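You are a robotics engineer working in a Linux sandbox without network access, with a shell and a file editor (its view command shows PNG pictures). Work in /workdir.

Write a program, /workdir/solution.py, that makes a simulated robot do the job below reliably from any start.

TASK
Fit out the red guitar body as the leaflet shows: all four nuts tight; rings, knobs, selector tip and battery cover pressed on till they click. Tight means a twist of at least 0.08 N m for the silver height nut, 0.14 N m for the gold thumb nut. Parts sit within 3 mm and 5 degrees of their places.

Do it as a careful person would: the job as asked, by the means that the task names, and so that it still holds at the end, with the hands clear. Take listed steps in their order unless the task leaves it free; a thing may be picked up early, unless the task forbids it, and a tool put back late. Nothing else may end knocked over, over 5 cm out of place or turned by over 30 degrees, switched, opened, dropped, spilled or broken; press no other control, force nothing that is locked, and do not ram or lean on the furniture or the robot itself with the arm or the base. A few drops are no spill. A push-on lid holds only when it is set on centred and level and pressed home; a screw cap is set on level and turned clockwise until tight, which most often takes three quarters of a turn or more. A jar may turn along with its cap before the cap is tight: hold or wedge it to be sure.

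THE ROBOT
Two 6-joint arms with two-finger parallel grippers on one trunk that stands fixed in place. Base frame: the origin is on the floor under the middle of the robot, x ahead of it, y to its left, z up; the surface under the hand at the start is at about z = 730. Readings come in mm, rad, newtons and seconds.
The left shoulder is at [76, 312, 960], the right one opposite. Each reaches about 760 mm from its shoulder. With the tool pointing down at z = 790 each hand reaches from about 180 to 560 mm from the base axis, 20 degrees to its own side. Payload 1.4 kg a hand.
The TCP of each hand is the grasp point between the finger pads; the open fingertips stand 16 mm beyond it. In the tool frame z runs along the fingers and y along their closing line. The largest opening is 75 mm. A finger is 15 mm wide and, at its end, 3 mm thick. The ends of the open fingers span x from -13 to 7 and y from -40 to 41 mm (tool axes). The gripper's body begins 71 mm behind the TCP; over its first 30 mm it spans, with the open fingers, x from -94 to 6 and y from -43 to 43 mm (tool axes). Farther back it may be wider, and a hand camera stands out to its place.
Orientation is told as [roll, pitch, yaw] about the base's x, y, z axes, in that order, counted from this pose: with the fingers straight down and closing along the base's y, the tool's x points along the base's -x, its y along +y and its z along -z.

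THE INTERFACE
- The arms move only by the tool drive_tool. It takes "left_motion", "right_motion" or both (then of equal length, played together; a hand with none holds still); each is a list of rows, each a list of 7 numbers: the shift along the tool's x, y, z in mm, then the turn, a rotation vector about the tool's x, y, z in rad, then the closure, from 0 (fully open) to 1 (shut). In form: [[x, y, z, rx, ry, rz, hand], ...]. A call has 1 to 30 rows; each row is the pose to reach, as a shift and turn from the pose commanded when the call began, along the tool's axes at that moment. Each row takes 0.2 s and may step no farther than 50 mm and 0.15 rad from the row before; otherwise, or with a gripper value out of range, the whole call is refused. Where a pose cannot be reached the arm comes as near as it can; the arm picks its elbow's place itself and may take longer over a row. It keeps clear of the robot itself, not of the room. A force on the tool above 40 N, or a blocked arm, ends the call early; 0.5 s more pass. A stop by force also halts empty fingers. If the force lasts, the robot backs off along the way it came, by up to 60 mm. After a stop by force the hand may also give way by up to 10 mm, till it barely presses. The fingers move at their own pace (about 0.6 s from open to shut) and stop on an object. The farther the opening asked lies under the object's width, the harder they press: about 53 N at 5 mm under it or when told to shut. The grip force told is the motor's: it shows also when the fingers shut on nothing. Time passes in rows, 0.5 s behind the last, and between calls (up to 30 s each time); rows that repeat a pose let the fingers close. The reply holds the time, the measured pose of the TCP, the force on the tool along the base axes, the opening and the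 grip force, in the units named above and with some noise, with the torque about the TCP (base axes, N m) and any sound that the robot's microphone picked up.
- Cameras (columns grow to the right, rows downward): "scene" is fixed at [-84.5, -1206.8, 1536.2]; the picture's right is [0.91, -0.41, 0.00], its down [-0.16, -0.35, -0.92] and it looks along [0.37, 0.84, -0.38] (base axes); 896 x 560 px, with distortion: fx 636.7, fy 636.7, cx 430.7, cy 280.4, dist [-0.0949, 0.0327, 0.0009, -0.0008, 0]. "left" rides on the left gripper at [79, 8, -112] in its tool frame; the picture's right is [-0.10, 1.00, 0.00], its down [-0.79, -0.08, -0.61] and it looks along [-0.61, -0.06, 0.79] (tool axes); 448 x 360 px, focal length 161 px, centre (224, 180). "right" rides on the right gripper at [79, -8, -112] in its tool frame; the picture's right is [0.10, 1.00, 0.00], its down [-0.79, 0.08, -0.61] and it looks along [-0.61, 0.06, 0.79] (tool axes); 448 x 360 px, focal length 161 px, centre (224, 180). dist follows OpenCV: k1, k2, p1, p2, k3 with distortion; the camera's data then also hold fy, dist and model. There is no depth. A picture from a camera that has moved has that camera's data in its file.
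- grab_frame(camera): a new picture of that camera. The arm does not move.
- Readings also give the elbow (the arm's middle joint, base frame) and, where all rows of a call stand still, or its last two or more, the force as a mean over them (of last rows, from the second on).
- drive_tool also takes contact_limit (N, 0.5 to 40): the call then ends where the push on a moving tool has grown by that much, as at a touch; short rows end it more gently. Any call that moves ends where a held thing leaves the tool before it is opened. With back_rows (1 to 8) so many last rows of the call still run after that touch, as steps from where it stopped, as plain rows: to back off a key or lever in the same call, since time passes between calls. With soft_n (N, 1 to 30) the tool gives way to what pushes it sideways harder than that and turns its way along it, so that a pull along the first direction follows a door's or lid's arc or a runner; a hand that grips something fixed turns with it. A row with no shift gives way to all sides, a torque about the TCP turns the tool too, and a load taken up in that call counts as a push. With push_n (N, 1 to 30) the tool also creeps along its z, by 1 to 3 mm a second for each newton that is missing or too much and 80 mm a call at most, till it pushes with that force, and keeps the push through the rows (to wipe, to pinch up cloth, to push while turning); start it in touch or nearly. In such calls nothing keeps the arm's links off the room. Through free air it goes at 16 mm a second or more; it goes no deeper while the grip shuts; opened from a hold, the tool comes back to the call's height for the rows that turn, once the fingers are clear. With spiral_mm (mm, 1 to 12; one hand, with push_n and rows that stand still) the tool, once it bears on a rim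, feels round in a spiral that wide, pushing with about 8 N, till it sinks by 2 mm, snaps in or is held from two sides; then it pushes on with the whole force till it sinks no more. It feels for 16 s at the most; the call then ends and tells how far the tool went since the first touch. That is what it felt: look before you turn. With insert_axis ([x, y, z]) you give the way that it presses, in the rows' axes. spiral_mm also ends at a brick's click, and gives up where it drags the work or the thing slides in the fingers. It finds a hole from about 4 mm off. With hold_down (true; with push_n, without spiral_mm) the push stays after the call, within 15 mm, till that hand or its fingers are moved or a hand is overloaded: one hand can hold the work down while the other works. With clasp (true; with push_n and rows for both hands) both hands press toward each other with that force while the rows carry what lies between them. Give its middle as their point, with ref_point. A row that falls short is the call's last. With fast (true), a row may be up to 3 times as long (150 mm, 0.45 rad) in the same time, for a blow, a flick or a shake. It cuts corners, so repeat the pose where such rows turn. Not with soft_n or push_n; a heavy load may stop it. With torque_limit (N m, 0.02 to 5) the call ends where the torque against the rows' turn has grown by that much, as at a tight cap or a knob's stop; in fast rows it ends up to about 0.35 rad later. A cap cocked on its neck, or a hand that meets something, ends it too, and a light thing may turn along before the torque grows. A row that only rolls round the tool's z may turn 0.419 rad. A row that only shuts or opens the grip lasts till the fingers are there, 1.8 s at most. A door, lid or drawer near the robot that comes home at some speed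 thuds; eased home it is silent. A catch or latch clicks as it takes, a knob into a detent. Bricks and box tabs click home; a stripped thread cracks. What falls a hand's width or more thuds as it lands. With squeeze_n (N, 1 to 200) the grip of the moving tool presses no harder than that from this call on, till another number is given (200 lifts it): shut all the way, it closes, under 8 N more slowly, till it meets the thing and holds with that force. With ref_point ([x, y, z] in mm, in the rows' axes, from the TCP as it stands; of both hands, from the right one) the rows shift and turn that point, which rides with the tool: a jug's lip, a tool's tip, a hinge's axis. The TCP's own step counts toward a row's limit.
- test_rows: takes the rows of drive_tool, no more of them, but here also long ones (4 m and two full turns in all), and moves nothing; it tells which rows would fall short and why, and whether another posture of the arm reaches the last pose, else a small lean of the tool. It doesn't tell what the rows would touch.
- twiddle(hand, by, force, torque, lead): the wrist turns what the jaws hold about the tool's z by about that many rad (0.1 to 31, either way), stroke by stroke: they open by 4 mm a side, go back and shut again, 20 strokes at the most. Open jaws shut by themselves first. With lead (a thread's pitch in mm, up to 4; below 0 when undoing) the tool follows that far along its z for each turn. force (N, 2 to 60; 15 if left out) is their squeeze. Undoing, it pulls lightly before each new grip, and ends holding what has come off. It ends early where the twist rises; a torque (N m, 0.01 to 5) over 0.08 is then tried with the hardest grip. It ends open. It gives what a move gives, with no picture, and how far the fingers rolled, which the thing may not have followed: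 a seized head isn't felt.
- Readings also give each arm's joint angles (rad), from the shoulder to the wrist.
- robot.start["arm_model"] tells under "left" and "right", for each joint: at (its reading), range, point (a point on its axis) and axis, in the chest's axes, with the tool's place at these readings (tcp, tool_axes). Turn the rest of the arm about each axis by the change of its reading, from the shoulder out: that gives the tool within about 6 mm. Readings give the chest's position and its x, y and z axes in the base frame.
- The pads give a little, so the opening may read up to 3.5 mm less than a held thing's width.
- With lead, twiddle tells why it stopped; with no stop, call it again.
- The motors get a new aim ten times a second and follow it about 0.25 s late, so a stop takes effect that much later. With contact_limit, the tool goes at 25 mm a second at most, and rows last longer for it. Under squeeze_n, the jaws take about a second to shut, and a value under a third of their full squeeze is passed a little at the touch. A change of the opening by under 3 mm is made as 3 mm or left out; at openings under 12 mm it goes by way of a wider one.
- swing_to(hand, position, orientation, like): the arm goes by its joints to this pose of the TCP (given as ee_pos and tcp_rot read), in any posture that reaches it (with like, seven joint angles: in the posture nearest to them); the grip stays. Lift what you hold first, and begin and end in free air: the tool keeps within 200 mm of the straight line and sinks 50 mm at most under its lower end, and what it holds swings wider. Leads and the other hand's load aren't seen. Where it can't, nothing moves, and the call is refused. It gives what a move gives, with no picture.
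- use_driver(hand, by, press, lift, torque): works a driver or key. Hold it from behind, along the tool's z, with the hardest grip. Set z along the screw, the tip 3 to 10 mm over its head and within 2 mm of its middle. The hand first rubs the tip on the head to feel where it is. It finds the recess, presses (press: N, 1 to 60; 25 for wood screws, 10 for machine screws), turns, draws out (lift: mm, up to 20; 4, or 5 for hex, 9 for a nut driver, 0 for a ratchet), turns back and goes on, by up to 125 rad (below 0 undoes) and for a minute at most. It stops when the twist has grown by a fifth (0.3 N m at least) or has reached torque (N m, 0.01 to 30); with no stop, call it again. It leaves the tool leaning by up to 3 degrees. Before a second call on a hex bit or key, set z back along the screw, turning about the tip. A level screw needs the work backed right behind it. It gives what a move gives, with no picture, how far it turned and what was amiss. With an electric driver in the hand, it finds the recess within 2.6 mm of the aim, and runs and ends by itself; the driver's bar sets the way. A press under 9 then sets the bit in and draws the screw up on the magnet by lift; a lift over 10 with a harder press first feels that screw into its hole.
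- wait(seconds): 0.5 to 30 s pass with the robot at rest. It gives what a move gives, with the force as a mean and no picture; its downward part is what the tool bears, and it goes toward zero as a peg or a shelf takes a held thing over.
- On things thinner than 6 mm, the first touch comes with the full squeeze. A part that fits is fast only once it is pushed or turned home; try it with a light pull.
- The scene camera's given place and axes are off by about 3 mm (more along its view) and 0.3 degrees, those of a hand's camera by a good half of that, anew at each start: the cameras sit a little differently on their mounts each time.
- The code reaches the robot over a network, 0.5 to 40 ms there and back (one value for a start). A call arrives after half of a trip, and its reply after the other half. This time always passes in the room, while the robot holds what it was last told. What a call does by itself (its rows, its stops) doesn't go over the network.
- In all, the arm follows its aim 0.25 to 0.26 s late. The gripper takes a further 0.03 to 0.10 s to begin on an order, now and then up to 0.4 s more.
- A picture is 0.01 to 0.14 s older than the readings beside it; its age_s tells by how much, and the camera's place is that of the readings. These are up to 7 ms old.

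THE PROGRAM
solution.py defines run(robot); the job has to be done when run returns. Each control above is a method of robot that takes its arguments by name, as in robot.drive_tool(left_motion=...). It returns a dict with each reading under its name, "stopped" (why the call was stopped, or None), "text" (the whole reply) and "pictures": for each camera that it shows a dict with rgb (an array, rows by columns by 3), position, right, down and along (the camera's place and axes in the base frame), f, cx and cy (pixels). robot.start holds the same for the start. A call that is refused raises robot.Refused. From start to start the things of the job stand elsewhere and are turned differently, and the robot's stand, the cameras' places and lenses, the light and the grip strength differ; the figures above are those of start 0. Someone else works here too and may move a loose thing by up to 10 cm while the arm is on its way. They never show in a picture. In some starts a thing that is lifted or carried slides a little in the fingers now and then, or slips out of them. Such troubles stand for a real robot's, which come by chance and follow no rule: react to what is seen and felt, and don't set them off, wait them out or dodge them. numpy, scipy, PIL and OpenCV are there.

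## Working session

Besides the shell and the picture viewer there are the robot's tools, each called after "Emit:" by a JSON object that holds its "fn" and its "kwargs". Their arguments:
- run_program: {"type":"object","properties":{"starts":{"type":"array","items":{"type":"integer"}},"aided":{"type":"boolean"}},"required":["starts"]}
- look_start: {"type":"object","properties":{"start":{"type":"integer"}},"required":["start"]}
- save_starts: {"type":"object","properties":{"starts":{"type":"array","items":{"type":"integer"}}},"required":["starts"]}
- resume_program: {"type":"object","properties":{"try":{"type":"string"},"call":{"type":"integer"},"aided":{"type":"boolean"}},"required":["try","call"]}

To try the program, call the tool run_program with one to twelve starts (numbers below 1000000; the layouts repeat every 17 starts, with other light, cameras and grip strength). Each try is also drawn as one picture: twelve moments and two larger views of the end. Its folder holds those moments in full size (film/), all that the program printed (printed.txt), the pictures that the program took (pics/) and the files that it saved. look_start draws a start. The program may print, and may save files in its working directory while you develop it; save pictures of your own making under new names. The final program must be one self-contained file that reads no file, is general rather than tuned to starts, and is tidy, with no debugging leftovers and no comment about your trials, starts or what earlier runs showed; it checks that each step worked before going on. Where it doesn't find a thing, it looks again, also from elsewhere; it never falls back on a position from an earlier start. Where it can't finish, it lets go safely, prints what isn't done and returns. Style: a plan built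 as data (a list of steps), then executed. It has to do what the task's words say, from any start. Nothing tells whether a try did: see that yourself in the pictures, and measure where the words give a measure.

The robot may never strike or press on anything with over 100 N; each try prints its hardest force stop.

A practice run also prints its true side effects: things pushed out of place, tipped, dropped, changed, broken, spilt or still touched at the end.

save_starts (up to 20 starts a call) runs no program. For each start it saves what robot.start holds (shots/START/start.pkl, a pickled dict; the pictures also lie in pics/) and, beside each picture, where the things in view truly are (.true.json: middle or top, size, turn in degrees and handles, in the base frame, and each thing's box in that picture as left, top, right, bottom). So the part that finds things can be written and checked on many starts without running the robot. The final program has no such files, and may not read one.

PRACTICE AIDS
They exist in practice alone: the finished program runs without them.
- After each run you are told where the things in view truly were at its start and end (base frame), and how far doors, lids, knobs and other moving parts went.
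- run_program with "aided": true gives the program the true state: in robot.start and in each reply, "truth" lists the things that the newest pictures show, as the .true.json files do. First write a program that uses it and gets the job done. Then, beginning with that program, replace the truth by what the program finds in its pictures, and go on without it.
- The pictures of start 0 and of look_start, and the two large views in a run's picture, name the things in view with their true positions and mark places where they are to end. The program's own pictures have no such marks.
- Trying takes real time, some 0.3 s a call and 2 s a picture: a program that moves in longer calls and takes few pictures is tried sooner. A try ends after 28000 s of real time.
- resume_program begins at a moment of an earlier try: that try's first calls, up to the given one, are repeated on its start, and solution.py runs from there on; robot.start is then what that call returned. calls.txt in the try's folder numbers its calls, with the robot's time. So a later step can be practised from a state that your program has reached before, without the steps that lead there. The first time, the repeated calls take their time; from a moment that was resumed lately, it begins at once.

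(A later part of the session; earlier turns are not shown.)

```bash
cd /workdir; ls runs | grep -E "^03[4-9]" | tr '\n' ' '; echo; cat dev/55_plan*; wc -l dev/*
```

```text
034_start170 034_start171 034_start172 034_start173 034_start175 034_start176 034_start180 034_start182 034_start183 034_start184 034_start185 034_start186 035_start188 035_start189 035_start190 035_start192 035_start193 035_start194 035_start195 035_start196 035_start197 035_start198 035_start200 035_start202 036_start204 036_start205 036_start206 036_start207 036_start209 036_start212 036_start213 036_start215 036_start216 036_start217 036_start218 036_start220 037_start210 037_start211 037_start214 037_start219 037_start222 037_start223 037_start226 037_start228 037_start229 037_start230 037_start234 037_start235 038_start238 038_start240 038_start241 038_start243 038_start244 038_start246 038_start247 038_start249 038_start250 038_start252 039_start1000 039_start1001 039_start1002 039_start1003 039_start1004 039_start1005 039_start1006 039_start1007 039_start1008 039_start1009 039_start1010 039_start1011 


# ---------------------------------------------------------------- planning grasps

PEGS = [(-180, 9), (-145, -121), (3, -98), (89, -115), (171, 102), (35, 100), (-122, 131)]
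STANDS = [(247, -45, 16, 0), (322, -50, 8, 0)]  # x, y, radius, top
STOPS = [(330, 0), (350, 120), (350, -120), (400, 230), (400, -230), (430, 340), (430, -340)]  # in the base frame
NEAREST = 295.0  # nothing is set down nearer to the robot than this
EASY_REACH = 560.0  # so far from a shoulder, a part can be taken however it is turned
MOVE_COST = 5.0
HOPELESS = 18.0  # a grasp that costs more is not tried
LEAST_ROOM = 4.5  # how far each finger has to stand off a part before it closes
GRAZE = 1.5  # how far a grasp may eat into the margins if there is no better one
NUT_ROOM = 6.0  # how far each finger stands off a nut between strokes
ROLLS = np.array([-0.65, 0.65])  # the slants from which a bar that is held by its top and bottom falls upright
ROLLING = dict(room=1.5, cant_limit=0.85)  # how near and how far aslant the fingers may come for that


class Ground:
    """The height of whatever the hand must keep off, as a map, and the tool poses that have failed."""

    CELL, CORNER, SIZE = 1.5, np.array([-690.0, -480.0]), (920, 560)

    def __init__(self, parts, failed=()):
        self.failed = failed
        self.map = np.full(self.SIZE[::-1], TABLE_Z - BODY_Z, np.float32)
        self.add(BOARD, BOARD_Z - BODY_Z)
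        self.add(OUTLINE, 0)
        for body in (body for hollow in HOLLOWS for body in hollow.solids):
            self.add(body.corners[:, :2], body.corners[:, 2].min(), np.minimum)
        self.add_parts(part for part in parts if part.fitted)
        self.bearing = cv2.erode(self.map, np.ones((3, 3), np.uint8))
        self.add_parts(part for part in parts if not part.fitted)
        for a, b in zip(OUTLINE, np.roll(OUTLINE, -1, 0)):
            self.add(np.vstack([circle(2.5, *a, 8), circle(2.5, *b, 8)]), 0)
        for body in POSTS.solids:
            self.add(body.corners[:, :2], body.corners[:, 2].max())
        for x, y, r, top in [(x, y, 7.5, -13) for x, y in PEGS] + STANDS:
            self.add(circle(r, x, y), top)
        for y in range(LEAFLET_Y - 10, 300, 5):
            self.add(rectangle(2 * LEAFLET_X, 200, 0, y + 100), (y - LEAFLET_Y) * LEAFLET_SLOPE)
        self.maps = np.array([cv2.dilate(self.map, cv2.getStructuringElement(cv2.MORPH_ELLIPSE, (n, n))) + margin
                              for n, margin in ((5, 1.5), (3, 0.8), (13, 4.0), (7, 0.8))])

    def cells(self, xy):
        return np.clip(((xy - self.CORNER) / self.CELL).round(), 0, np.subtract(self.SIZE, 1)).astype(np.int32)

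    def add(self, points, top, merge=np.maximum):
        cells = cv2.convexHull(self.cells(points))[:, 0]
        (i, j), (k, m) = cells.min(0), cells.max(0) + 1
        window = self.map[j:m, i:k]
        inside = cv2.fillPoly(np.zeros(window.shape, np.uint8), [cells - [i, j]], 1) > 0
        window[inside] = merge(window[inside], top)

    def add_parts(self, parts):
        for part in parts:
            for body in part.kind.shape.solids:
                points = apply(part.pose, body.corners)
                self.add(points[:, :2], points[:, 2].max())

    def height(self, xy):
        cells = self.cells(xy)
        return self.map[cells[..., 1], cells[..., 0]]

    def floor(self, xy):
        """The height that surely bears a thing at these places."""
        cells = self.cells(xy)
        return self.bearing[cells[..., 1], cells[..., 0]]

    def clearance(self, geometry, poses, width):
        """How far each pose of a hand that is open so wide stays above everything, with scant and ample margins."""
        points = hand_at(width, geometry.mount[1, 3]) @ poses[:, :3, :3].transpose(0, 2, 1) + poses[:, None, :3, 3]
        i, j = self.cells(points[..., :2]).transpose(2, 0, 1)
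        return np.array([(points[..., 2] - self.maps[HAND_TIP + ample, j, i]).min(1) for ample in (0, 2)])

    def opening(self, geometry, tool, width):
        """The widest useful opening round a part for which there is room."""
        widths = np.minimum(width + 2 * np.linspace(LEAST_ROOM, 9, 4), FULL_OPENING)
        above = np.minimum(self.clearance(geometry, np.array([tool] * len(widths)), widths)[0], 0)
        return widths[np.minimum.accumulate(above) >= max(above[0] - 0.3, -3 * GRAZE)].max(initial=widths[0])

    def ways(self, points, shoulders):
        """For each cell, how far a thing with these points about its middle has to be slid to get to a shoulder."""
        n = int(np.abs(points[:, :2]).max() / self.CELL) + 1
        outline = cv2.convexHull((points[:, :2] / self.CELL + n).round().astype(np.int32))
        stencil = cv2.fillPoly(np.zeros((2 * n + 1,) * 2, np.uint8), [outline], 1)
        free = cv2.dilate(self.map, cv2.erode(stencil, None)) < points[:, 2].min() + 2
        xy = np.stack(np.meshgrid(*map(np.arange, self.SIZE)), -1) * self.CELL + self.CORNER
        way = np.minimum(np.min([np.linalg.norm(xy - shoulder[:2], axis=2) for shoulder in shoulders], 0), EASY_REACH)
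        reached = way < EASY_REACH
        for _ in range(600):
            way += self.CELL * ~reached
            reached |= cv2.dilate((reached & free).view(np.uint8), None) > 0
        return way

    def rests(self, kind, body, ups):
        """Poses with one of these axes up in which a part could stand on the board, in the clear and in reach."""
        room = cv2.distanceTransform((self.map == BOARD_Z - BODY_Z).astype(np.uint8), cv2.DIST_L2, 3) * self.CELL
        grid = np.stack(np.meshgrid(*[np.arange(0, n, 4) for n in self.SIZE]), -1)
        xy = grid.reshape(-1, 2) * self.CELL + self.CORNER
        ahead = apply(body, at_height(xy, 0))[:, :2]
        worth = np.where(ahead[:, 0] > NEAREST, 4 * np.minimum(room[::4, ::4].ravel(), kind.radius + 30), -np.inf)
        for i in {(worth - np.linalg.norm(ahead - anchor, axis=1)).argmax() for anchor in STOPS}:
            for up in ups:
                for yaw in np.arange(0, 2 / kind.turns, 1 / 8) * np.pi if up[2] else np.arange(8) * np.pi / 4:
                    pose = resting(kind, rot(yaw * Z) @ turn_onto(up, Z), np.r_[xy[i], BOARD_Z - BODY_Z])
                    cells = self.cells(apply(pose, kind.shape.edges[:, :3])[:, :2])
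                    if room[cells[:, 1], cells[:, 0]].min() > 6:
                        yield pose


def pose_costs(hand, ground, poses, width, drop=0.0, graze=GRAZE, spare=0.06, room=LEAST_ROOM, cant_limit=0.6):
    """What speaks against each tool pose (inf if it can't be taken), and how much higher it has to stay."""
    shape, T = poses.shape[:-2], poses.reshape(-1, 4, 4)
    width = np.broadcast_to(width, shape).ravel()
    cost, lift = np.full(len(T), np.inf), np.zeros(len(T))
    cant, tilt = np.abs(T[:, 2, 1]), np.arccos(np.clip(-T[:, 2, 2], -1, 1))
    i = np.flatnonzero((cant < cant_limit) & (tilt < 1.25))
    q = np.array([hand.geometry.rough_joints(frame(z * Z) @ T[i]) for z in (0, 30)])
    slack = hand.chain.room(q).min(0)
    i, elbow, slack = i[slack > spare], q[0, slack > spare, 2], slack[slack > spare]
    openings = (width[i], np.minimum(width[i] + 2 * room, FULL_OPENING))
    scant, ample = np.min([ground.clearance(hand.geometry, T[i], w) for w in openings], 0)
    lift[i] = np.clip(-scant, 0, drop)
    short = np.maximum(-scant - drop, 0)
    total = 0.06 / np.minimum(slack, 0.3) + 1.5 * tilt[i] ** 2 + 6 * cant[i] ** 2 + 0.3 * lift[i] + 1.5 * short
    total += 5 * np.maximum(short - GRAZE, 0)
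    total += 0.3 / (elbow - 0.3) ** 2  # a straight arm is hard to steer finely
    total += 0.3 / (1 + np.maximum(scant, 0)) + 0.4 * np.clip(-ample - lift[i], 0, 4)
    for F in ground.failed:
        turned = (1 - np.abs(T[i, :3, 1] @ F[:3, 1])) / 0.1 + (1 - T[i, :3, 2] @ F[:3, 2]) / 0.03
        total += 4 * np.exp(-((T[i, :3, 3] - F[:3, 3]) ** 2).sum(1) / 20 ** 2 - turned)
    cost[i] = np.where(short <= graze, total, np.inf)
    return cost.reshape(shape), lift.reshape(shape)


def squared(kind, pose):
    """The same pose, but a round part is spun so that its y lies level."""
    if not kind.round or abs(pose[2, 2]) > 0.9999:
        return pose
    y = unit(cross(Z, pose[:3, 2]))
    return frame(pose[:3, 3], np.c_[cross(y, pose[:3, 2]), y, pose[:3, 2]])


def grasp_costs(hands, ground, kind, pose, **limits):
    """The cost of each hand's each grasp of a part at this pose, and the tool's pose for it."""
    g = kind.grasps
    T = (squared(kind, pose) @ kind.alike)[:, None] @ g.poses
    cost = np.array([pose_costs(hand, ground, T, g.width, **limits)[0] for hand in hands])
    return cost.min(1), T[cost.argmin(1), np.arange(len(g.cost))]


@dataclass
class Move:
    """One pick and place: the hand, the tool's pose at the part, the width of the hold, and where the part goes."""
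    hand: "Hand"
    tool: np.ndarray
    width: float
    target: np.ndarray
    final: bool


def plan_move(hands, ground, part, step, goal, taker=None, move_cost=MOVE_COST):
    """The first move of the cheapest way to bring a part to its goal, with stops on the board if need be."""
    kind, g = part.kind, part.kind.grasps
    take, tools = grasp_costs(hands, ground, kind, part.pose, graze=2 * GRAZE)
    take = np.where(take < HOPELESS, take + g.cost, np.inf) + [[0 if taker in (None, hand) else 2] for hand in hands]
    leaning = np.arccos(np.clip(np.abs(g.poses[:, 2, 2]) if kind.two_sided else -g.poses[:, 2, 2], -1, 1))
    there = np.minimum(grasp_costs(hands, ground, kind, goal, drop=step.drop, graze=0.2)[0],
                       grasp_costs(hands, ground, kind, goal, drop=step.drop, graze=2 * GRAZE, spare=0.02)[0] + 8)
    onward = np.where(g.final, 1.5 * there + g.cost + (18 if step.clicks else 9) * leaning ** 2, np.inf)
    if not np.isfinite(onward.min()):
        raise Trouble(f"the place of the {kind.name} is out of reach")
    ways = [(take + onward + (0 if part.upright else np.inf), None)]
    stops = []
    if np.isfinite(take.min()) and ways[0][0].min() > move_cost + 3:
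        for pose in ground.rests(kind, hands[0].geometry.body, kind.rests):
            cost = grasp_costs(hands, ground, kind, pose)[0]
            aslant = np.min([cost[:, like] + 0.4 * abs(slant) for slant, like in kind.toppled.items()], 0)
            for roll in ROLLS if kind.rolls and pose[2, 2] > 0.9 and part.pose[2, 2] < 0.7 else ():
                rolled = resting(kind, pose[:3, :3] @ rot(roll * Y), pose[:3, 3] + kind.bottom * Z)
                aslant = np.minimum(aslant, grasp_costs(hands, ground, kind, rolled, drop=1, **ROLLING)[0])
            stops.append((pose, cost + g.cost, aslant if pose[2, 2] > 0.9 else cost + 3))
        between = np.full_like(onward, np.inf)
        for _ in range(4 if stops else 0):
            totals = np.array([put + (again + (np.minimum(onward, between) if pose[2, 2] > 0.9 else between)).min()
                               for pose, again, put in stops]) + move_cost
            between = totals.min(0)
            ways.append((take + between, totals.argmin(0)))
    cost, which = min(ways, key=lambda way: way[0].min())
    say(f"    plan {cost.min():.1f} take {take.min():.1f} onward {onward.min():.1f} stops {len(stops)}")
    if not np.isfinite(cost.min()):
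        return None
    h, j = np.unravel_index(cost.argmin(), cost.shape)
    return Move(hands[h], tools[h, j], g.width[j], goal if which is None else stops[which[h, j]][0], which is None)


def plan_stroke(hands, ground, nut):
    """The hand, the tool's first pose and the angle of the best stroke that turns a nut clockwise."""
    g, best = nut.kind.grasps, (np.inf, None)
    tools = (nut.seat @ nut.kind.alike[:ROUND])[::-1, None] @ g.poses
    for hand in hands:
        worst = cost = pose_costs(hand, ground, tools, g.width, graze=0.2, spare=0.08, room=NUT_ROOM)[0]
        for steps in range(1, ROUND // 2 + 1):
            worst = np.maximum(worst, np.roll(cost, -steps, 0))
            total = worst + 1.5 * g.cost + 12 / steps
            if total.min() < best[0]:
                tool = tools[np.unravel_index(total.argmin(), total.shape)]
                best = (total.min(), (hand, tool, 2 * np.pi * steps / ROUND))
    return best[1]


def top_of(part, side=np.zeros(3)):
    """A point on a part's top face, as near to its middle (shifted to this side) as may be."""
    points, normals = apply(part.pose, part.kind.skin), unit(part.kind.facing) @ part.pose[2, :3]
    points = points[normals > normals.max() - 0.1]
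    points = points[part.kind.shape.gap(apply(inv(part.pose), points + 6 * Z)) > 3]
    far = np.linalg.norm((points - part.place - side)[:, :2], axis=1)
    first = points[(far - 0.5 * points[:, 2]).argmin()]
    return points[np.linalg.norm(points - first, axis=1) < 6].mean(0)


def plan_touch(hands, ground, point, shift=np.zeros(3)):
    """The cost, the hand and the tool's pose with which shut fingers best touch a point and follow it by a shift."""
    best, tips = (np.inf, None, None), np.array([[-7.5, 0, 16], [0, 0, 16], [7, 0, 16]])
    way = np.array([frame(shift * share + Z) for share in np.linspace(0, 1, 5 if shift.any() else 1)])

    def costs(hand, tools, graze):
        cost, _ = pose_costs(hand, ground, way[:, None] @ tools, 0.0, graze=graze, spare=0.01, room=0, cant_limit=0.9)
        return cost.max(0)

    for hand in hands:
        tools = frame(R=DOWN)[None]
        for size, n in ((2.0, 3000), (0.25, 400), (0.1, 300), (0.04, 200)):
            tools = tools[np.arange(n) % len(tools)]
            turns = RANDOM.normal(size=(n, 3)) * size * (np.arange(n) >= 10)[:, None]
            R = Rotation.from_rotvec(turns).as_matrix() @ tools[:, :3, :3]
            tip = tips[(R[:, 2] @ tips.T + [0.5, 0, 0.5]).argmin(1)]
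            tools[:, :3, :3], tools[:, :3, 3] = R, point - (R @ tip[..., None])[..., 0]
            tools = tools[np.argsort(costs(hand, tools, 40))[:10]]
        cost = costs(hand, tools, 2 * GRAZE)
        best = min(best, (cost.min(), hand, tools[cost.argmin()]), key=lambda entry: entry[0])
    return best


def plan_slide(hands, ground, part):
    """The shift, the hand and the tool's pose with which to slide a part that can't be taken where it lies; or None."""
    skin, heights = apply(part.pose, part.kind.skin), cv2.erode(ground.map, np.ones((3, 3), np.uint8))
    way_left = ground.ways(skin - part.place * [1, 1, 0], [hand.shoulder for hand in hands])
    options, best = [], (np.inf, None)

    def sunk(points):
        return heights[tuple(ground.cells(points[..., :2]).T[::-1])].T - points[..., 2]

    def brink(place):
        return min((place[:2] - TABLE.min(0)).min(), (TABLE.max(0) - place[:2]).min())

    least = max(12, min(brink(part.place) - 1, part.kind.radius + 12))
    for length, heading in itertools.product((6, 11, 20, 40, 70, 150), np.arange(12) * np.pi / 6):
        shift = length * rot(heading * Z) @ X
        swept, end = skin + np.linspace(0, 1, 12)[1:, None, None] * shift, part.place + shift
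        if brink(end) > least and (sunk(swept) <= np.maximum(sunk(skin), 2)).all():
            take = (grasp_costs(hands, ground, part.kind, frame(shift) @ part.pose)[0] + part.kind.grasps.cost).min()
            slide_on = 10 + way_left[tuple(ground.cells(end[:2])[::-1])] / 15
            options.append((min(take, slide_on) + length / 60 + 40 / brink(end), shift))
    for cost, shift in sorted(options, key=lambda option: option[0]):
        for side in (0 * X, part.kind.radius * unit(shift)):
            if cost < best[0]:
                effort, hand, tool = plan_touch(hands, ground, top_of(part, side), shift)
                best = min(best, (cost + effort + 2 * side.any(), (shift, hand, tool)), key=lambda entry: entry[0])
    return best[1]
   243 dev/10_geom.py
   170 dev/20_shapes.py
   222 dev/25_kinds.py
   148 dev/30_fit.py
   196 dev/40_arm.py
   310 dev/45_hand.py
    77 dev/50_body.py
   271 dev/55_plan.py
   271 dev/60_see.py
   650 dev/70_act.py
    82 dev/80_job.py
   829 dev/95_weights.py
    28 dev/base0.py
    73 dev/base1.py
     8 dev/head.txt
    25 dev/kin0.py
  3603 total
```

```bash
cd /workdir; cat dev/70_act*
```

```text
# ---------------------------------------------------------------- handling the parts

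HOVER = 42.0  # how far over a grasp the hand takes its last look
NUT_TURNS = 6  # from the first thread to the stop
FREE_TWIST = 0.17  # about the most (N m) that the joints' friction adds to the twist that is read
OFFSETS = np.stack(np.meshgrid(*[np.arange(-8, 8.1, 0.25)] * 2), -1)  # by which a load may miss its hole
SIDE_VIEWS = ((-30, 0, 230, 0.3, 0.9, 0), (-60, 0, 210, 0.1, 1.5, 0.3), (0, -30, 210, 0.6, 0.4, -0.3),
              (-40, 0, 200, 0, -0.5, 0.3), (-30, 0, 220, 0.4, -1.4, -0.1), (-60, -20, 190, 0.7, -0.3, 0.1))
SURVEY = ((0, -190), (220, -140), (430, -140), (430, 90), (240, 90), (60, 140))  # mirrored for the left hand
BEHIND = np.array([(-90, 150, -40), (30, 120, -33), (130, 135, -33)], float)  # where the body may hide a part


class Bench:
    """The two hands, what is known of the parts, and the skills to handle them."""

    def __init__(self, robot):
        self.hands = [Hand(robot, side) for side in ("left", "right")]
        self.parts, self.busy, self.chart, self.bare = [], None, None, Ground([])
        self.body_marks = {name: (shape, np.eye(4)) for name, shape in {**POCKETS, "posts": POSTS}.items()}
        self.trying, self.failed = None, []  # tool poses
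        self.doubts = []  # the kinds and places that a close look did not bear out
        self.set_down = []  # the poses in which plain parts were left on the board

    @property
    def clicks(self):
        return sum(hand.clicks for hand in self.hands)

    def ground(self, part):
        """Everything but this part, what else it may have been taken for, and mere glimpses on the body."""
        def counts(other):
            near = np.linalg.norm(other.place - part.place) < 0.6 * (other.kind.girth + part.kind.girth)
            only = other.kind is part.kind and part.kind.count == 1
            same = only or near and (other.kind is RING) == (part.kind is RING)
            return other.fitted or not (same or other.seen_at > 0 and other.place[2] > 0)

        return Ground([other for other in self.parts if other is not part and counts(other)], self.failed)

    def loosen(self, board, body):
        for hand in self.hands:
            hand.geometry.loosen(board, body)

    def use(self, hand):
        """Get the other hand out of the way."""
        if self.busy not in (None, hand):
            self.busy.travel(PARKED, 0)
        self.busy = hand

    # Looking

    def screens(self):
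        return FIXTURES + [(part.kind.shape, part.pose) for part in self.parts if part.fitted]

    def marks(self, body=np.eye(4)):
        return [(shape, body @ T) for shape, T in self.body_marks.values()]

    def look(self, hand):
        """A picture that puts the hand into the frame of the board."""
        view, geometry, screens = hand.look(), hand.geometry, self.screens()
        body = learn_from(hand, view, self.marks(), screens, on_body=True)
        learn_from(hand, view, BOARD_MARKS, screens)
        marks = BOARD_MARKS + ([] if body is None else self.marks(geometry.marks(True)))
        result = fit([view], marks, np.eye(4), geometry.doubt(hand.q, hand.lag), (3, 2), screens=screens)
        if result.score > 0.5 and result.amount > 20:
            hand.align(view, result.pose)
        return view

    def look_at_body(self, hand):
        """A picture that puts the hand into the frame of the body, which may just have been pushed."""
        self.loosen(0, 0.7)
        view, geometry, screens = hand.look(), hand.geometry, self.screens()
        body, expected = learn_from(hand, view, self.marks(), screens, on_body=True), geometry.marks(True)
        cov = geometry.doubt(hand.q, hand.lag, on_body=True) + BODY_PLAY
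        body = expected if body is None else fit([view], self.marks(), body, cov, (3, 2), expected, screens).pose
        hand.align(view, body)
        return view

    def watch(self, hand, keep=None):
        """Look, and bring the list of the loose parts, but for one to keep, in line with what is seen."""
        view = self.look(hand)
        self.chart.add(view, self.screens())
        earlier, self.parts = self.parts, [part for part in self.parts if part.fitted or part is keep]
        for kind in KINDS:
            taken = [part.place for part in self.parts if part.kind is kind]
            spare = min(2, sum(other is kind for other, _ in self.doubts))
            for spot in self.chart.spots(kind, taken, kind.count - len(taken) + spare):
                same = [part for part in earlier if part.kind is kind and part not in self.parts
                        and np.linalg.norm((part.place - spot)[:2]) < 14 + 0.3 * kind.radius]
                part = same[0] if same else Part(kind, resting(kind, np.eye(3), spot))
                self.parts.append(part)
                self.follow(part, view, spot)
        return view

    def follow(self, part, view, spot):
        """Find the pose of a part that was charted at a spot anew, if it is seen from much nearer or has moved."""
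        kind, distance = part.kind, np.linalg.norm(view.eye - spot)
        nearer, astray = distance < 0.75 * part.seen_at, np.linalg.norm((part.place - spot)[:2]) > 6 + 0.1 * kind.radius
        if distance < 330 and view.shows(spot[None] + 7 * Z, 12)[0]:
            likeness = Likeness(kind, [view], spot)
            if nearer or astray and likeness.of(part.pose) < 0.2:
                pose = locate(kind, [view], self.bare, spot, False)
                if nearer or likeness.of(pose) > 0.4:
                    say(f"    {kind.name} has moved from {part.place} to {pose[:3, 3]}") if not nearer else None
                    part.pose, part.seen_at = self.right_way(kind, pose), distance

    def face(self, hand, target, distance, *angles, close=False):
        """Turn a hand's camera on a spot; False if the arm can't. A close look may come low and see round the body."""
        target = np.array(target, float)
        goal = hand.reachable_gaze(target, distance, *angles, floor=target[2] + 45 if close else SAFE_Z)
        if goal is not None:
            self.use(hand)
            hand.opening = FULL_OPENING
            hand.travel(hand.peek(goal, target + 3 * Z) if close else goal, 4)
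        return goal is not None

    def watch_spot(self, hand, *how, **options):
        return self.watch(hand) if self.face(hand, *how, **options) else None

    def survey(self, hand, side_views, turn=0.0):
        """Look at the body and over the hand's half of the bench; a view that the arm does not get to is left out."""
        views = [((x, y, 0), *how) for x, y, *how in side_views]
        views += [((-hand.chain.mirror * x, y, BOARD_Z - BODY_Z), 240, 0.1, turn) for x, y in SURVEY]
        for view in views:
            with contextlib.suppress(Trouble):
                self.watch_spot(hand, *view)

    def start_up(self):
        """Let each arm learn where it truly is over the body, and find the parts."""
        for hand in sorted(self.hands, key=lambda hand: hand.q[0]):
            hand.travel(PARKED, 0)
        for hand in self.hands:
            self.use(hand)
            hand.relax()
            hand.geometry.fit_mount([hand.robot.start["pictures"][hand.side]], FULL_OPENING)
            find_body(hand, BOARD_MARKS + self.marks())
            hand.ground, self.chart = self.bare, self.chart or Chart(self.bare, hand.geometry.body)
            self.survey(hand, SIDE_VIEWS)

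    def nearest_hand(self, place):
        return min(self.hands, key=lambda hand: np.linalg.norm(place - hand.shoulder) - 60 * (hand is self.busy))

    def find(self, kind, near=None):
        """A loose part of this kind; if none is known, the bench is searched again from other sides."""
        def doubts(part):
            return sum(other is kind and np.linalg.norm(place - part.place) < 30 for other, place in self.doubts)

        def rank(part):
            return doubts(part) + (0 if near is None else min(np.linalg.norm(part.place - near) / 60, 1.5))

        for turn in (0.9, -0.9, 0.0, None):
            loose = [part for part in self.parts if part.kind is kind and not part.fitted and doubts(part) < 4]
            if loose:
                return min(loose, key=rank)
            if turn is not None:
                say(f"  searching for the {kind.name}")
                self.chart.weight *= 0.1
                self.doubts = []
                for hand in sorted(self.hands, key=lambda hand: hand is not self.busy):
                    self.survey(hand, [(-40, 0, 220, 0.1, turn)], turn)
                for spot in BEHIND:
                    self.watch_spot(self.nearest_hand(spot), spot, 200, 0.0, turn, close=True)
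        raise Trouble(f"no {kind.name} was found")

    def right_way(self, kind, pose):
        """A plain part is taken to lie as it was set down; else to be upright, or to have toppled off a step."""
        place, axis = pose[:3, 3], pose[:3, 2]
        top = axis[2] + 0.02 * (self.bare.height((place - 25 * axis)[:2]) - self.bare.height((place + 25 * axis)[:2]))
        top += sum(4 * T[:3, 2] @ axis for T in self.set_down if np.linalg.norm(T[:3, 3] - place) < 45)
        return pose @ OVER if kind.plain and top < 0 else pose

    def examine(self, part, views, ground):
        """A loose part's pose in these views, how well the best one shows it, and if one doubts or gainsays it."""
        kind = part.kind
        pose = self.right_way(kind, locate(kind, views, ground, part.place))
        likeness = np.array([Likeness(kind, [view], pose[:3, 3]).of(pose) for view in views])
        edges = np.array([fit([view], kind.shape, pose, spread(0.5, 0.01), (2,)).score for view in views])
        coloured = kind.gilt[0] <= max(gilding(kind, view, pose) for view in views) <= kind.gilt[1]
        best = (likeness + 2 * np.maximum(edges - 0.6, 0)).max() * coloured
        doubted = (likeness < max(0.15, 0.3 * likeness.max())) & (edges < 0.5)
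        note(tag="examine", kind=kind.name, spot=part.place.copy(), pose=pose, shown=best > 0.15 and not doubted.any(), views=[(view.n, view.pose, view.tool) for view in views], parts=[(other.kind.name, other.pose) for other in self.parts if other.fitted])
        say(f"  seen {likeness.round(2).tolist()} {edges.round(2).tolist()} {pose[:3, 3]} T{np.degrees(angle(pose[:3, 2], Z)):.0f} {against_truth(self.busy, Part(kind, pose))}")
        return pose, best, doubted.any(), (doubted & ((likeness < -0.3) | (edges < 0.3))).any()

    def confirm(self, part, views, ground):
        """Bring a loose part's pose up to date; False if it is not there. Views from before it moved are dropped."""
        pose, best, doubted, gainsaid = self.examine(part, views[-3:], ground)
        if len(views) > 1 and (doubted or best < 0.15):
            last = self.examine(part, views[-1:], ground)
            if last[1] > 0.3:
                pose, best, doubted, gainsaid = last
                del views[:-1]
        shown = best > 0.15 and not gainsaid
        part.pose, part.seen_at = (pose, 0) if shown else (part.pose, 200)
        return shown

    # Taking and setting down

    def sight(self, step, goal, near, move_cost):
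        """Look at a loose part from aside and from over it; gives the part and the move that takes it."""
        kind, hand, blocked = step.kind, None, 0
        for turn in (0.8, -0.8, 0.0) * 3:
            part = self.find(kind, near)
            if hand is None or np.linalg.norm(part.place - near) > 60:
                hand = self.nearest_hand(part.place)
            near, move = part.place, None
            views = [self.watch_spot(hand, near, 175, 0.0, turn, close=True)]
            if views[0] is None:
                self.chart.forget(kind, near, kind.radius + 20)
                self.parts.remove(part)
            for _ in range(4):
                ground, planned = self.ground(part), part.pose
                if part not in self.parts:
                    break
                if not self.confirm(part, views, ground):
                    self.doubts.append((kind, near))
                    break
                pose = kind.nearest(part.pose, planned)
                if move and apart(pose, planned, 25) < 2.5:
                    move.tool = pose @ inv(planned) @ move.tool
                    return part, move
                earlier, move = move, plan_move(self.hands, ground, part, step, goal, hand, move_cost)
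                if move is None:
                    blocked += 1
                    if blocked % 2 == 0:
                        near = self.slide(part)
                    break
                if move.hand is not hand:
                    hand = move.hand
                    break
                if earlier and apart(earlier.tool, move.tool) < 20:
                    return part, move
                hand.opening, self.trying = ground.opening(hand.geometry, move.tool, move.width), move.tool
                hand.travel(raised(move.tool, HOVER), 3)
                views.append(self.watch(hand, part))
        raise Trouble(f"no way was found to take the {kind.name}")

    def touch(self, hand, tool, look):
        """Set shut fingers on a thing."""
        self.use(hand)
        hand.opening, self.trying = 0.0, tool
        hand.travel(raised(tool, HOVER), 3)
        look(hand)
        hand.settle(raised(tool, 12), 1.5)
        hand.glide(tool)

    def slide(self, part):
        """Draw a part that can't be taken where it lies over the bench; gives where it should be then."""
        plan = plan_slide(self.hands, self.ground(part), part)
        if plan is None:
            raise Trouble(f"there is no room to take the {part.kind.name}")
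        shift, hand, tool = plan
        say(f"  slide by {shift} {hand.side} tilt {np.degrees(angle(tool[:3, 2], -Z)):.0f}")
        self.touch(hand, tool, self.look)
        for share in np.linspace(0, 1, int(np.linalg.norm(shift) / 40) + 2):
            hand.glide(frame(share * shift) @ tool, 4 * (0.5 * unit(share * shift) - Z), shake=())
            say(f"    miss {twist_to(frame(share * shift) @ tool, hand.pose)[:3]} {reading(hand)}")
        hand.rise(HOVER)
        self.chart.forget(part.kind, part.place, part.kind.radius + 25)
        part.pose, part.seen_at = frame(shift) @ part.pose, np.inf
        self.chart.expect(part)
        self.watch_spot(hand, part.place, 230)
        return part.place

    def pick(self, part, move):
        hand, self.trying = move.hand, move.tool
        hand.opening = self.ground(part).opening(hand.geometry, move.tool, move.width)
        miss = hand.come_down(move.tool, 20, 1.5)
        say(f"  {hand.side} tilt {np.degrees(angle(move.tool[:3, 2], -Z)):.0f} final {move.final} opening {hand.opening:.0f} miss {miss[:3]}")
        if np.linalg.norm(miss) > 4:
            raise Trouble(f"the fingers did not get round the {part.kind.name}")
        hand.grip(0, squeeze_n=200)
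        say(f"  width {hand.width} of {move.width}")
        if not -3.6 < hand.width - move.width < 2.5 or hand.width < 1:
< truncated lines 275-378 >
...self.trying = hand.pose[:3, 3], None
        with contextlib.suppress(Trouble):
            hand.rise(max(-hand.headroom(hand.pose), 5))
        if not self.holds(hand):
            self.watch_spot(hand, [*place[:2], BOARD_Z - BODY_Z], 230)
            return
        self.refit_load(hand, self.look(hand))
        kind = hand.load.kind
        targets = self.ground(hand.load).rests(kind, hand.geometry.body, kind.lies)
        targets = sorted(targets, key=lambda T: np.linalg.norm(T[:3, 3] - place) - 300 * T[2, 2])
        for drop, target in itertools.product((4, 15), targets):
            with contextlib.suppress(Trouble):
                if self.holds(hand):
                    self.put(hand, target, drop)

    # Fitting

    def refit_base(self, hand, view, part):
        cov = spread([1.0, 1.0, 0.3], [0.003, 0.003, 0.02]) + hand.geometry.doubt(hand.q, hand.lag, part.place)
        starts = [frame(shift * X) @ part.pose for shift in (0, -3, 3, -6, 6)]
        result = max((fit([view], part.kind.shape, start, cov, (3, 2, 2), screens=self.screens()) for start in starts),
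                     key=lambda result: result.found * np.exp(-0.5 * (apart(result.pose, part.pose) / 25) ** 2))
        note(tag="fit", score=result.score, pose=result.pose, view=view.pose, kind=part.kind.name)
        say(f"    base {result.score:.2f} {result.pose[:3, 3]}")
        return result.pose if result.score > 0.4 else part.pose

    def insert(self, hand, step, base):
        """Bring the load over its place and dab it on the rim, where the hole most likely is, till it sinks in."""
        part = hand.load
        tools = step.goal(base) @ part.kind.placings @ inv(hand.hold)
        cost, lift = pose_costs(hand, self.ground(part), tools, hand.width, step.drop + 1, 2 * GRAZE, spare=0.0)
        if not np.isfinite(cost.min()):
            raise Trouble(f"the {part.kind.name} can't be brought to its place in this hold")
        tool, lift = tools[cost.argmin()], lift[cost.argmin()]
        goal, self.trying = tool @ hand.hold, tool
        say(f"  fitting at tilt {np.degrees(angle(tool[:3, 2], -Z)):.0f} lift {lift:.1f}")

        def aim():
            view = self.look_at_body(hand)
            moved = self.refit_load(hand, view)
            if step.clicks and moved > 4:
                raise Trouble(f"the {part.kind.name} has slid too far in the fingers to be pressed on straight")
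            shift = self.refit_base(hand, view, base) @ inv(base.pose) if base else np.eye(4)
            return frame(apply(shift, goal[:3, 3]), levelled(shift, 0)[:3, :3] @ goal[:3, :3]) @ inv(hand.hold), moved

        top, enough, jams, clicks = step.entry, min(0.6 * step.entry, 5.0), 0, self.clicks
        shallow = top < 6  # such a part is known to be in only by its click, or against the rim's height as it was felt
        hand.travel(raised(tool, top + 24), 3)
        hand.settle(raised(aim()[0], top + 11), 2)
        belief = fresh = hole_chances(unit(goal[:3, 3] - apply(tool, hand.geometry.mount[:3, 3])))
        for attempt in range(22):
            tool, moved = aim()
            belief = fresh if moved > 2.5 else belief
            feeling = shallow and not step.clicks and attempt == 0
            likeliest = OFFSETS.reshape(-1, 2)[cv2.GaussianBlur(belief, (0, 0), 3).argmax()]
            offset = 4.5 * unit(tool[:2, 1]) if feeling else likeliest
            landed, now = self.dab(hand, tool, offset, top)
            say(f"  dab {attempt} aim {offset} top {top:.1f} landed {landed} now {now}")
            entered = now[2] < top - enough and np.linalg.norm(now[:2]) < 9 and not feeling
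            if entered and part.kind.plain:
                hand.wiggle()
                say(f"    then {hand.pose[2, 3] - tool[2, 3]:.1f}")
                if hand.pose[2, 3] - tool[2, 3] < min(top - step.entry - step.thread / 2, -1):
                    self.reject(hand, hand.hold)
            if step.clicks and self.clicks == clicks and (entered or shallow):
                hand.press(step.clicks)
            if self.clicks > clicks:
                return
            jams += entered and not (shallow and step.clicks)
            if entered and not step.clicks and (self.sink(hand, tool, lift) or jams > 1):
                return
            belief = belief * (1 - 0.6 * np.exp(-(((OFFSETS - landed[:2]) ** 2).sum(-1) / 1.2 ** 2) ** 2))
            top = now[2] if feeling else max(top, min(now[2], top + 2))
            hand.glide(raised(hand.pose, tool[2, 3] + top + 9 - hand.pose[2, 3]), shake=())
            if jams > (2 if step.clicks else 4):
                break
        raise Trouble(f"the {part.kind.name} did not go in")

    def reject(self, hand, hold):
        """Give up a nut that has slid past its thread: it is held upside down."""
        hand.hold = hand.grasp = hold @ OVER
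        hand.load.fitted, hand.load.turned, self.trying = False, 0.0, None
        raise Trouble(f"the {hand.load.kind.name} found no thread that way up")

    def dab(self, hand, tool, offset, top):
        """Come down on one spot and stir; gives where the tool landed and where it got to, from its goal."""
        hand.settle(hand.over(frame(tool[:3, 3] + [*offset, top], tool[:3, :3]), 8), 1.0)
        clicks = self.clicks
        hand.dip(hand.pose[2, 3] - tool[2, 3] - top + 5)
        landed = now = twist_to(tool, hand.pose)[:3]
        for _ in range(4):
            if now[2] < top - 6 or self.clicks > clicks:
                break
            hand.wiggle()
            before, now = now, twist_to(tool, hand.pose)[:3]
            if before[2] - now[2] < 0.7:
                break
        return landed, now

    def sink(self, hand, tool, lift):
        """Lower a load that has entered its hole, as far as the fingers can follow; False if it sticks."""
        goal = frame([*hand.pose[:2, 3], tool[2, 3] + lift], tool[:3, :3])
        left = hand.glide(raised(goal, -1.5))[2] - 1.5 if hand.pose[2, 3] > goal[2, 3] + 2 else 0
        for force in (2, 4, 6, 8):
            say(f"  sink left {left:.1f} {reading(hand)}")
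            if left < 1.5:
                return True
            hand.wiggle(force, 4)
            left = hand.pose[2, 3] - goal[2, 3]
        hand.relax()
        return left < 4

    def place(self, step):
        """Fetch a part, put it in its place, press it on till it clicks and stays on, and let go; gives the part."""
        base = next((part for part in self.parts if part.fitted and part.kind is step.on), None)
        hand = self.fetch(step, step.goal(base))
        self.doubts = []
        part, clicks = hand.load, self.clicks
        try:
            self.insert(hand, step, base)
        except Trouble:
            if not step.clicks or self.clicks <= clicks:
                raise
        part.pose = step.goal(base) if step.kind.round else step.kind.nearest(step.goal(base), hand.pose @ hand.hold)
        part.seat, self.trying, tool = frame(step.seat), None, hand.pose
        for _ in range(3):
            part.fitted = True
            self.let_go(hand)
            hand.rise(HOVER)
            if not step.clicks or self.clicks > clicks:
                return part
            say("  popped off")
            hand.come_down(tool, 20, 1.5)
            hand.load, part.fitted = part, False
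            hand.grip(0)
            hand.press(step.clicks)
        raise Trouble(f"the {part.kind.name} kept popping off")

    def inspect(self, part, home):
        """Where a part sits that should be at home, from one view or, in doubt, more; None if it is not there."""
        hand, kind, views, screens = self.busy, part.kind, [], self.screens()
        tight, wide = spread([1, 1, 0.5], [0.005, 0.005, 0.02]), spread([1, 1, 4], [0.05, 0.05, 0.02])
        for turn in (None, 1.2, -1.2):
            if turn is None or self.face(hand, home[:3, 3], 150, 0.2, turn):
                views.append(self.look_at_body(hand))
                seated = fit(views, kind.shape, home, tight, (3, 2, 2), home, screens)
                others = [fit(views, kind.shape, raised(home, z), wide, (3, 2, 2), home, screens) for z in (3, 7, 12)]
                other = max(others, key=lambda result: result.found)
                best = other if other.score > seated.score + 0.1 and other.found > 1.15 * seated.found else seated
                note(tag="fit", score=best.score, pose=best.pose, view=views[-1].pose, kind=kind.name)
                say(f"  inspect {seated.score:.2f}/{other.score:.2f} found {seated.found:.0f}/{other.found:.0f} like {Likeness(kind, views, home[:3, 3]).of(best.pose):.2f} off {twist_to(home, best.pose) * [1, 1, 1, 57, 57, 57]} {truth_only(hand, part)}")
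                if best.score > 0.4 and sits(kind, best.pose, home):
                    break
        return best.pose if best.score > 0.4 or Likeness(kind, views, home[:3, 3]).of(best.pose) > 0 else None

    def poke(self, part, side):
        """Press on a part's top, toward this side, with shut fingers."""
        point = top_of(part, side)
        _, hand, tool = plan_touch(self.hands, self.ground(part), point)
        if hand is not None:
            say(f"  poke at {point} {hand.side} tilt {np.degrees(angle(tool[:3, 2], -Z)):.0f}")
            self.touch(hand, tool, self.look_at_body)
            hand.wiggle(5, 2)
            say(f"    felt {hand.pose[2, 3] - tool[2, 3]:.1f}")
            hand.rise(HOVER)
            hand.grip(40)

    def make_sure(self, part, step):
        """See that a part that has not clicked sits in its place; if not, help it down, or give it up as loose."""
        home = part.pose
        for side in (0 * X, X, -X, None):
            pose = home if step.clicks or part.turned else self.inspect(part, home)
            if pose is not None and sits(part.kind, pose, home):
                if step.covers:
                    part.pose = levelled(pose, home[2, 3])
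                    self.body_marks[step.covers] = (part.kind.shape, part.pose)
                return
            if pose is None or side is None:
                break
            uphill = unit(-pose[:3, 2] * [1, 1, 0] + 0.05 * side) * (pose[2, 2] < 0.997 or side.any())
            part.pose = pose
            try:
                self.poke(part, 0.6 * part.kind.radius * uphill)
            finally:
                part.pose = home
        self.parts.remove(part)
        raise Trouble(f"the {part.kind.name} did not come to sit in its place")

    def tighten(self, nut, step):
        """Screw a nut down, stroke by stroke, till it resists with more than its twist in two grips running."""
        plan = plan_stroke(self.hands, self.ground(nut), nut)
        if plan is None:
            raise Trouble(f"no way was found to turn the {nut.kind.name}")
        hand, tool, arc = plan
        centre, width, whole = nut.seat[:3, 3], nut.kind.pinches[0].width, 2 * np.pi * NUT_TURNS
        self.use(hand)
        hand.opening, self.trying = width + 2 * NUT_ROOM, tool
        hand.travel(raised(tool, HOVER), 3)
        say(f"  strokes {hand.side} tilt {np.degrees(angle(tool[:3, 2], -Z)):.0f} turn {np.degrees(arc):.0f}")
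        nut.turned, firm_grips = min(nut.turned, whole), 0
        for stroke in range(int(1.3 * whole / arc) + 4):
            if stroke % 3 == 0 or nut.turned > whole - 0.5:
                self.look_at_body(hand)
            high = step.thread * max(0, 1 - (nut.turned + arc / 2) / whole)
            start, nut.pose = raised(tool, high), raised(nut.seat, high)
            miss = hand.come_down(start, 13, 1.8)
            if np.linalg.norm(miss) > 5:
                raise Trouble(f"the fingers did not get round the {nut.kind.name}")
            hand.grip(0, squeeze_n=200)
            say(f"    miss {miss} w {hand.width} {truth_only(hand, nut)}")
            if abs(hand.width - width + 1.3) > 2.6:
                raise Trouble(f"the {nut.kind.name} was not between the fingers")
            made, firm = self.stroke(hand, nut, start, arc, step.twist, firm_grips)
            firm_grips = firm_grips + 1 if firm else 0
            hand.grip(width + 2 * NUT_ROOM)
            end = about(centre, -made) @ raised(start, 18)
            hand.glide(end, shake=(), step=8)
            if firm_grips >= (2 if nut.turned > 0.97 * whole else 4):
                hand.rise(HOVER - 18)
                self.loosen(1.0, 2.0)
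                nut.pose, self.trying = nut.seat, None
                pose = None if nut.turned > 0.97 * whole else self.inspect(nut, nut.seat)
                if pose is None or pose[2, 3] < centre[2] + 2.5:
                    return
                raise Trouble(f"the {nut.kind.name} stuck before it was down")
            hand.circle(end, centre, made)
        self.tug(hand, nut, tool)
        raise Trouble(f"the {nut.kind.name} did not come tight")

    def tug(self, hand, nut, tool):
        """Pull lightly on a nut that turns freely, and reject it if it comes up."""
        hand.come_down(tool, 13, 1.8)
        opening = hand.opening
        hand.grip(0)
        hold, low = inv(hand.pose) @ nut.seat, hand.pose[2, 3]
        hand.rise(12)
        say(f"  tug {hand.pose[2, 3] - low:.1f} w {hand.width}")
        if hand.pose[2, 3] > low + 7 and hand.width > nut.kind.girth:
            hand.load = nut
            self.reject(hand, hold)
        hand.relax()
        hand.grip(opening)

    def stroke(self, hand, nut, start, arc, twist, wary):
        """Turn a gripped nut, in small steps near its stop; gives how far, and whether it resisted with the twist."""
        centre, width, made = nut.seat[:3, 3], hand.width, 0.0
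        limit = np.percentile(nut.twists + 5 * [FREE_TWIST], 85) + twist + 0.06
        while made < arc - 0.1 and abs(hand.width - width) < 2:
            free = 2 * np.pi * NUT_TURNS - 1.0 - nut.turned
            slipping = abs(hand.width - width) > 0.6
            piece = min(0.2 if wary or slipping else np.clip(free, 0.2, 1.4), arc - made)
            felt = hand.circle(about(centre, -made) @ start, centre, -piece, 2.0)
            made, nut.turned = made + piece, nut.turned + piece
            say(f"    turned {nut.turned / 2 / np.pi:.2f} twist {felt:.2f} of {limit:.2f} w {hand.width} off {twist_to(about(centre, -made) @ start, hand.pose) * [1, 1, 1, 57, 57, 57]}")
            if felt > limit:
                return made, True
            if free > 1.4:
                nut.twists.append(felt)
        return made, False


def hole_chances(sight):
    """How likely each offset is to meet a hole; pictures are least sure along their line of sight."""
    def bell(across, along):
        cov = across ** 2 * np.eye(2) + along ** 2 * np.outer(sight[:2], sight[:2])
        return np.exp(-0.5 * (OFFSETS @ np.linalg.inv(cov) * OFFSETS).sum(-1))

    return bell(1.1, 1.2) + 0.06 * bell(2.5, 2.5) + 0.25 * bell(0.9, 5.5)


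def sits(kind, pose, home):
    miss = twist_to(home, pose)
    return np.linalg.norm(miss[:3] * [0.7, 0.7, 1]) < 2.8 and np.linalg.norm(miss[3:]) < max(0.07, 2.2 / kind.radius)
```

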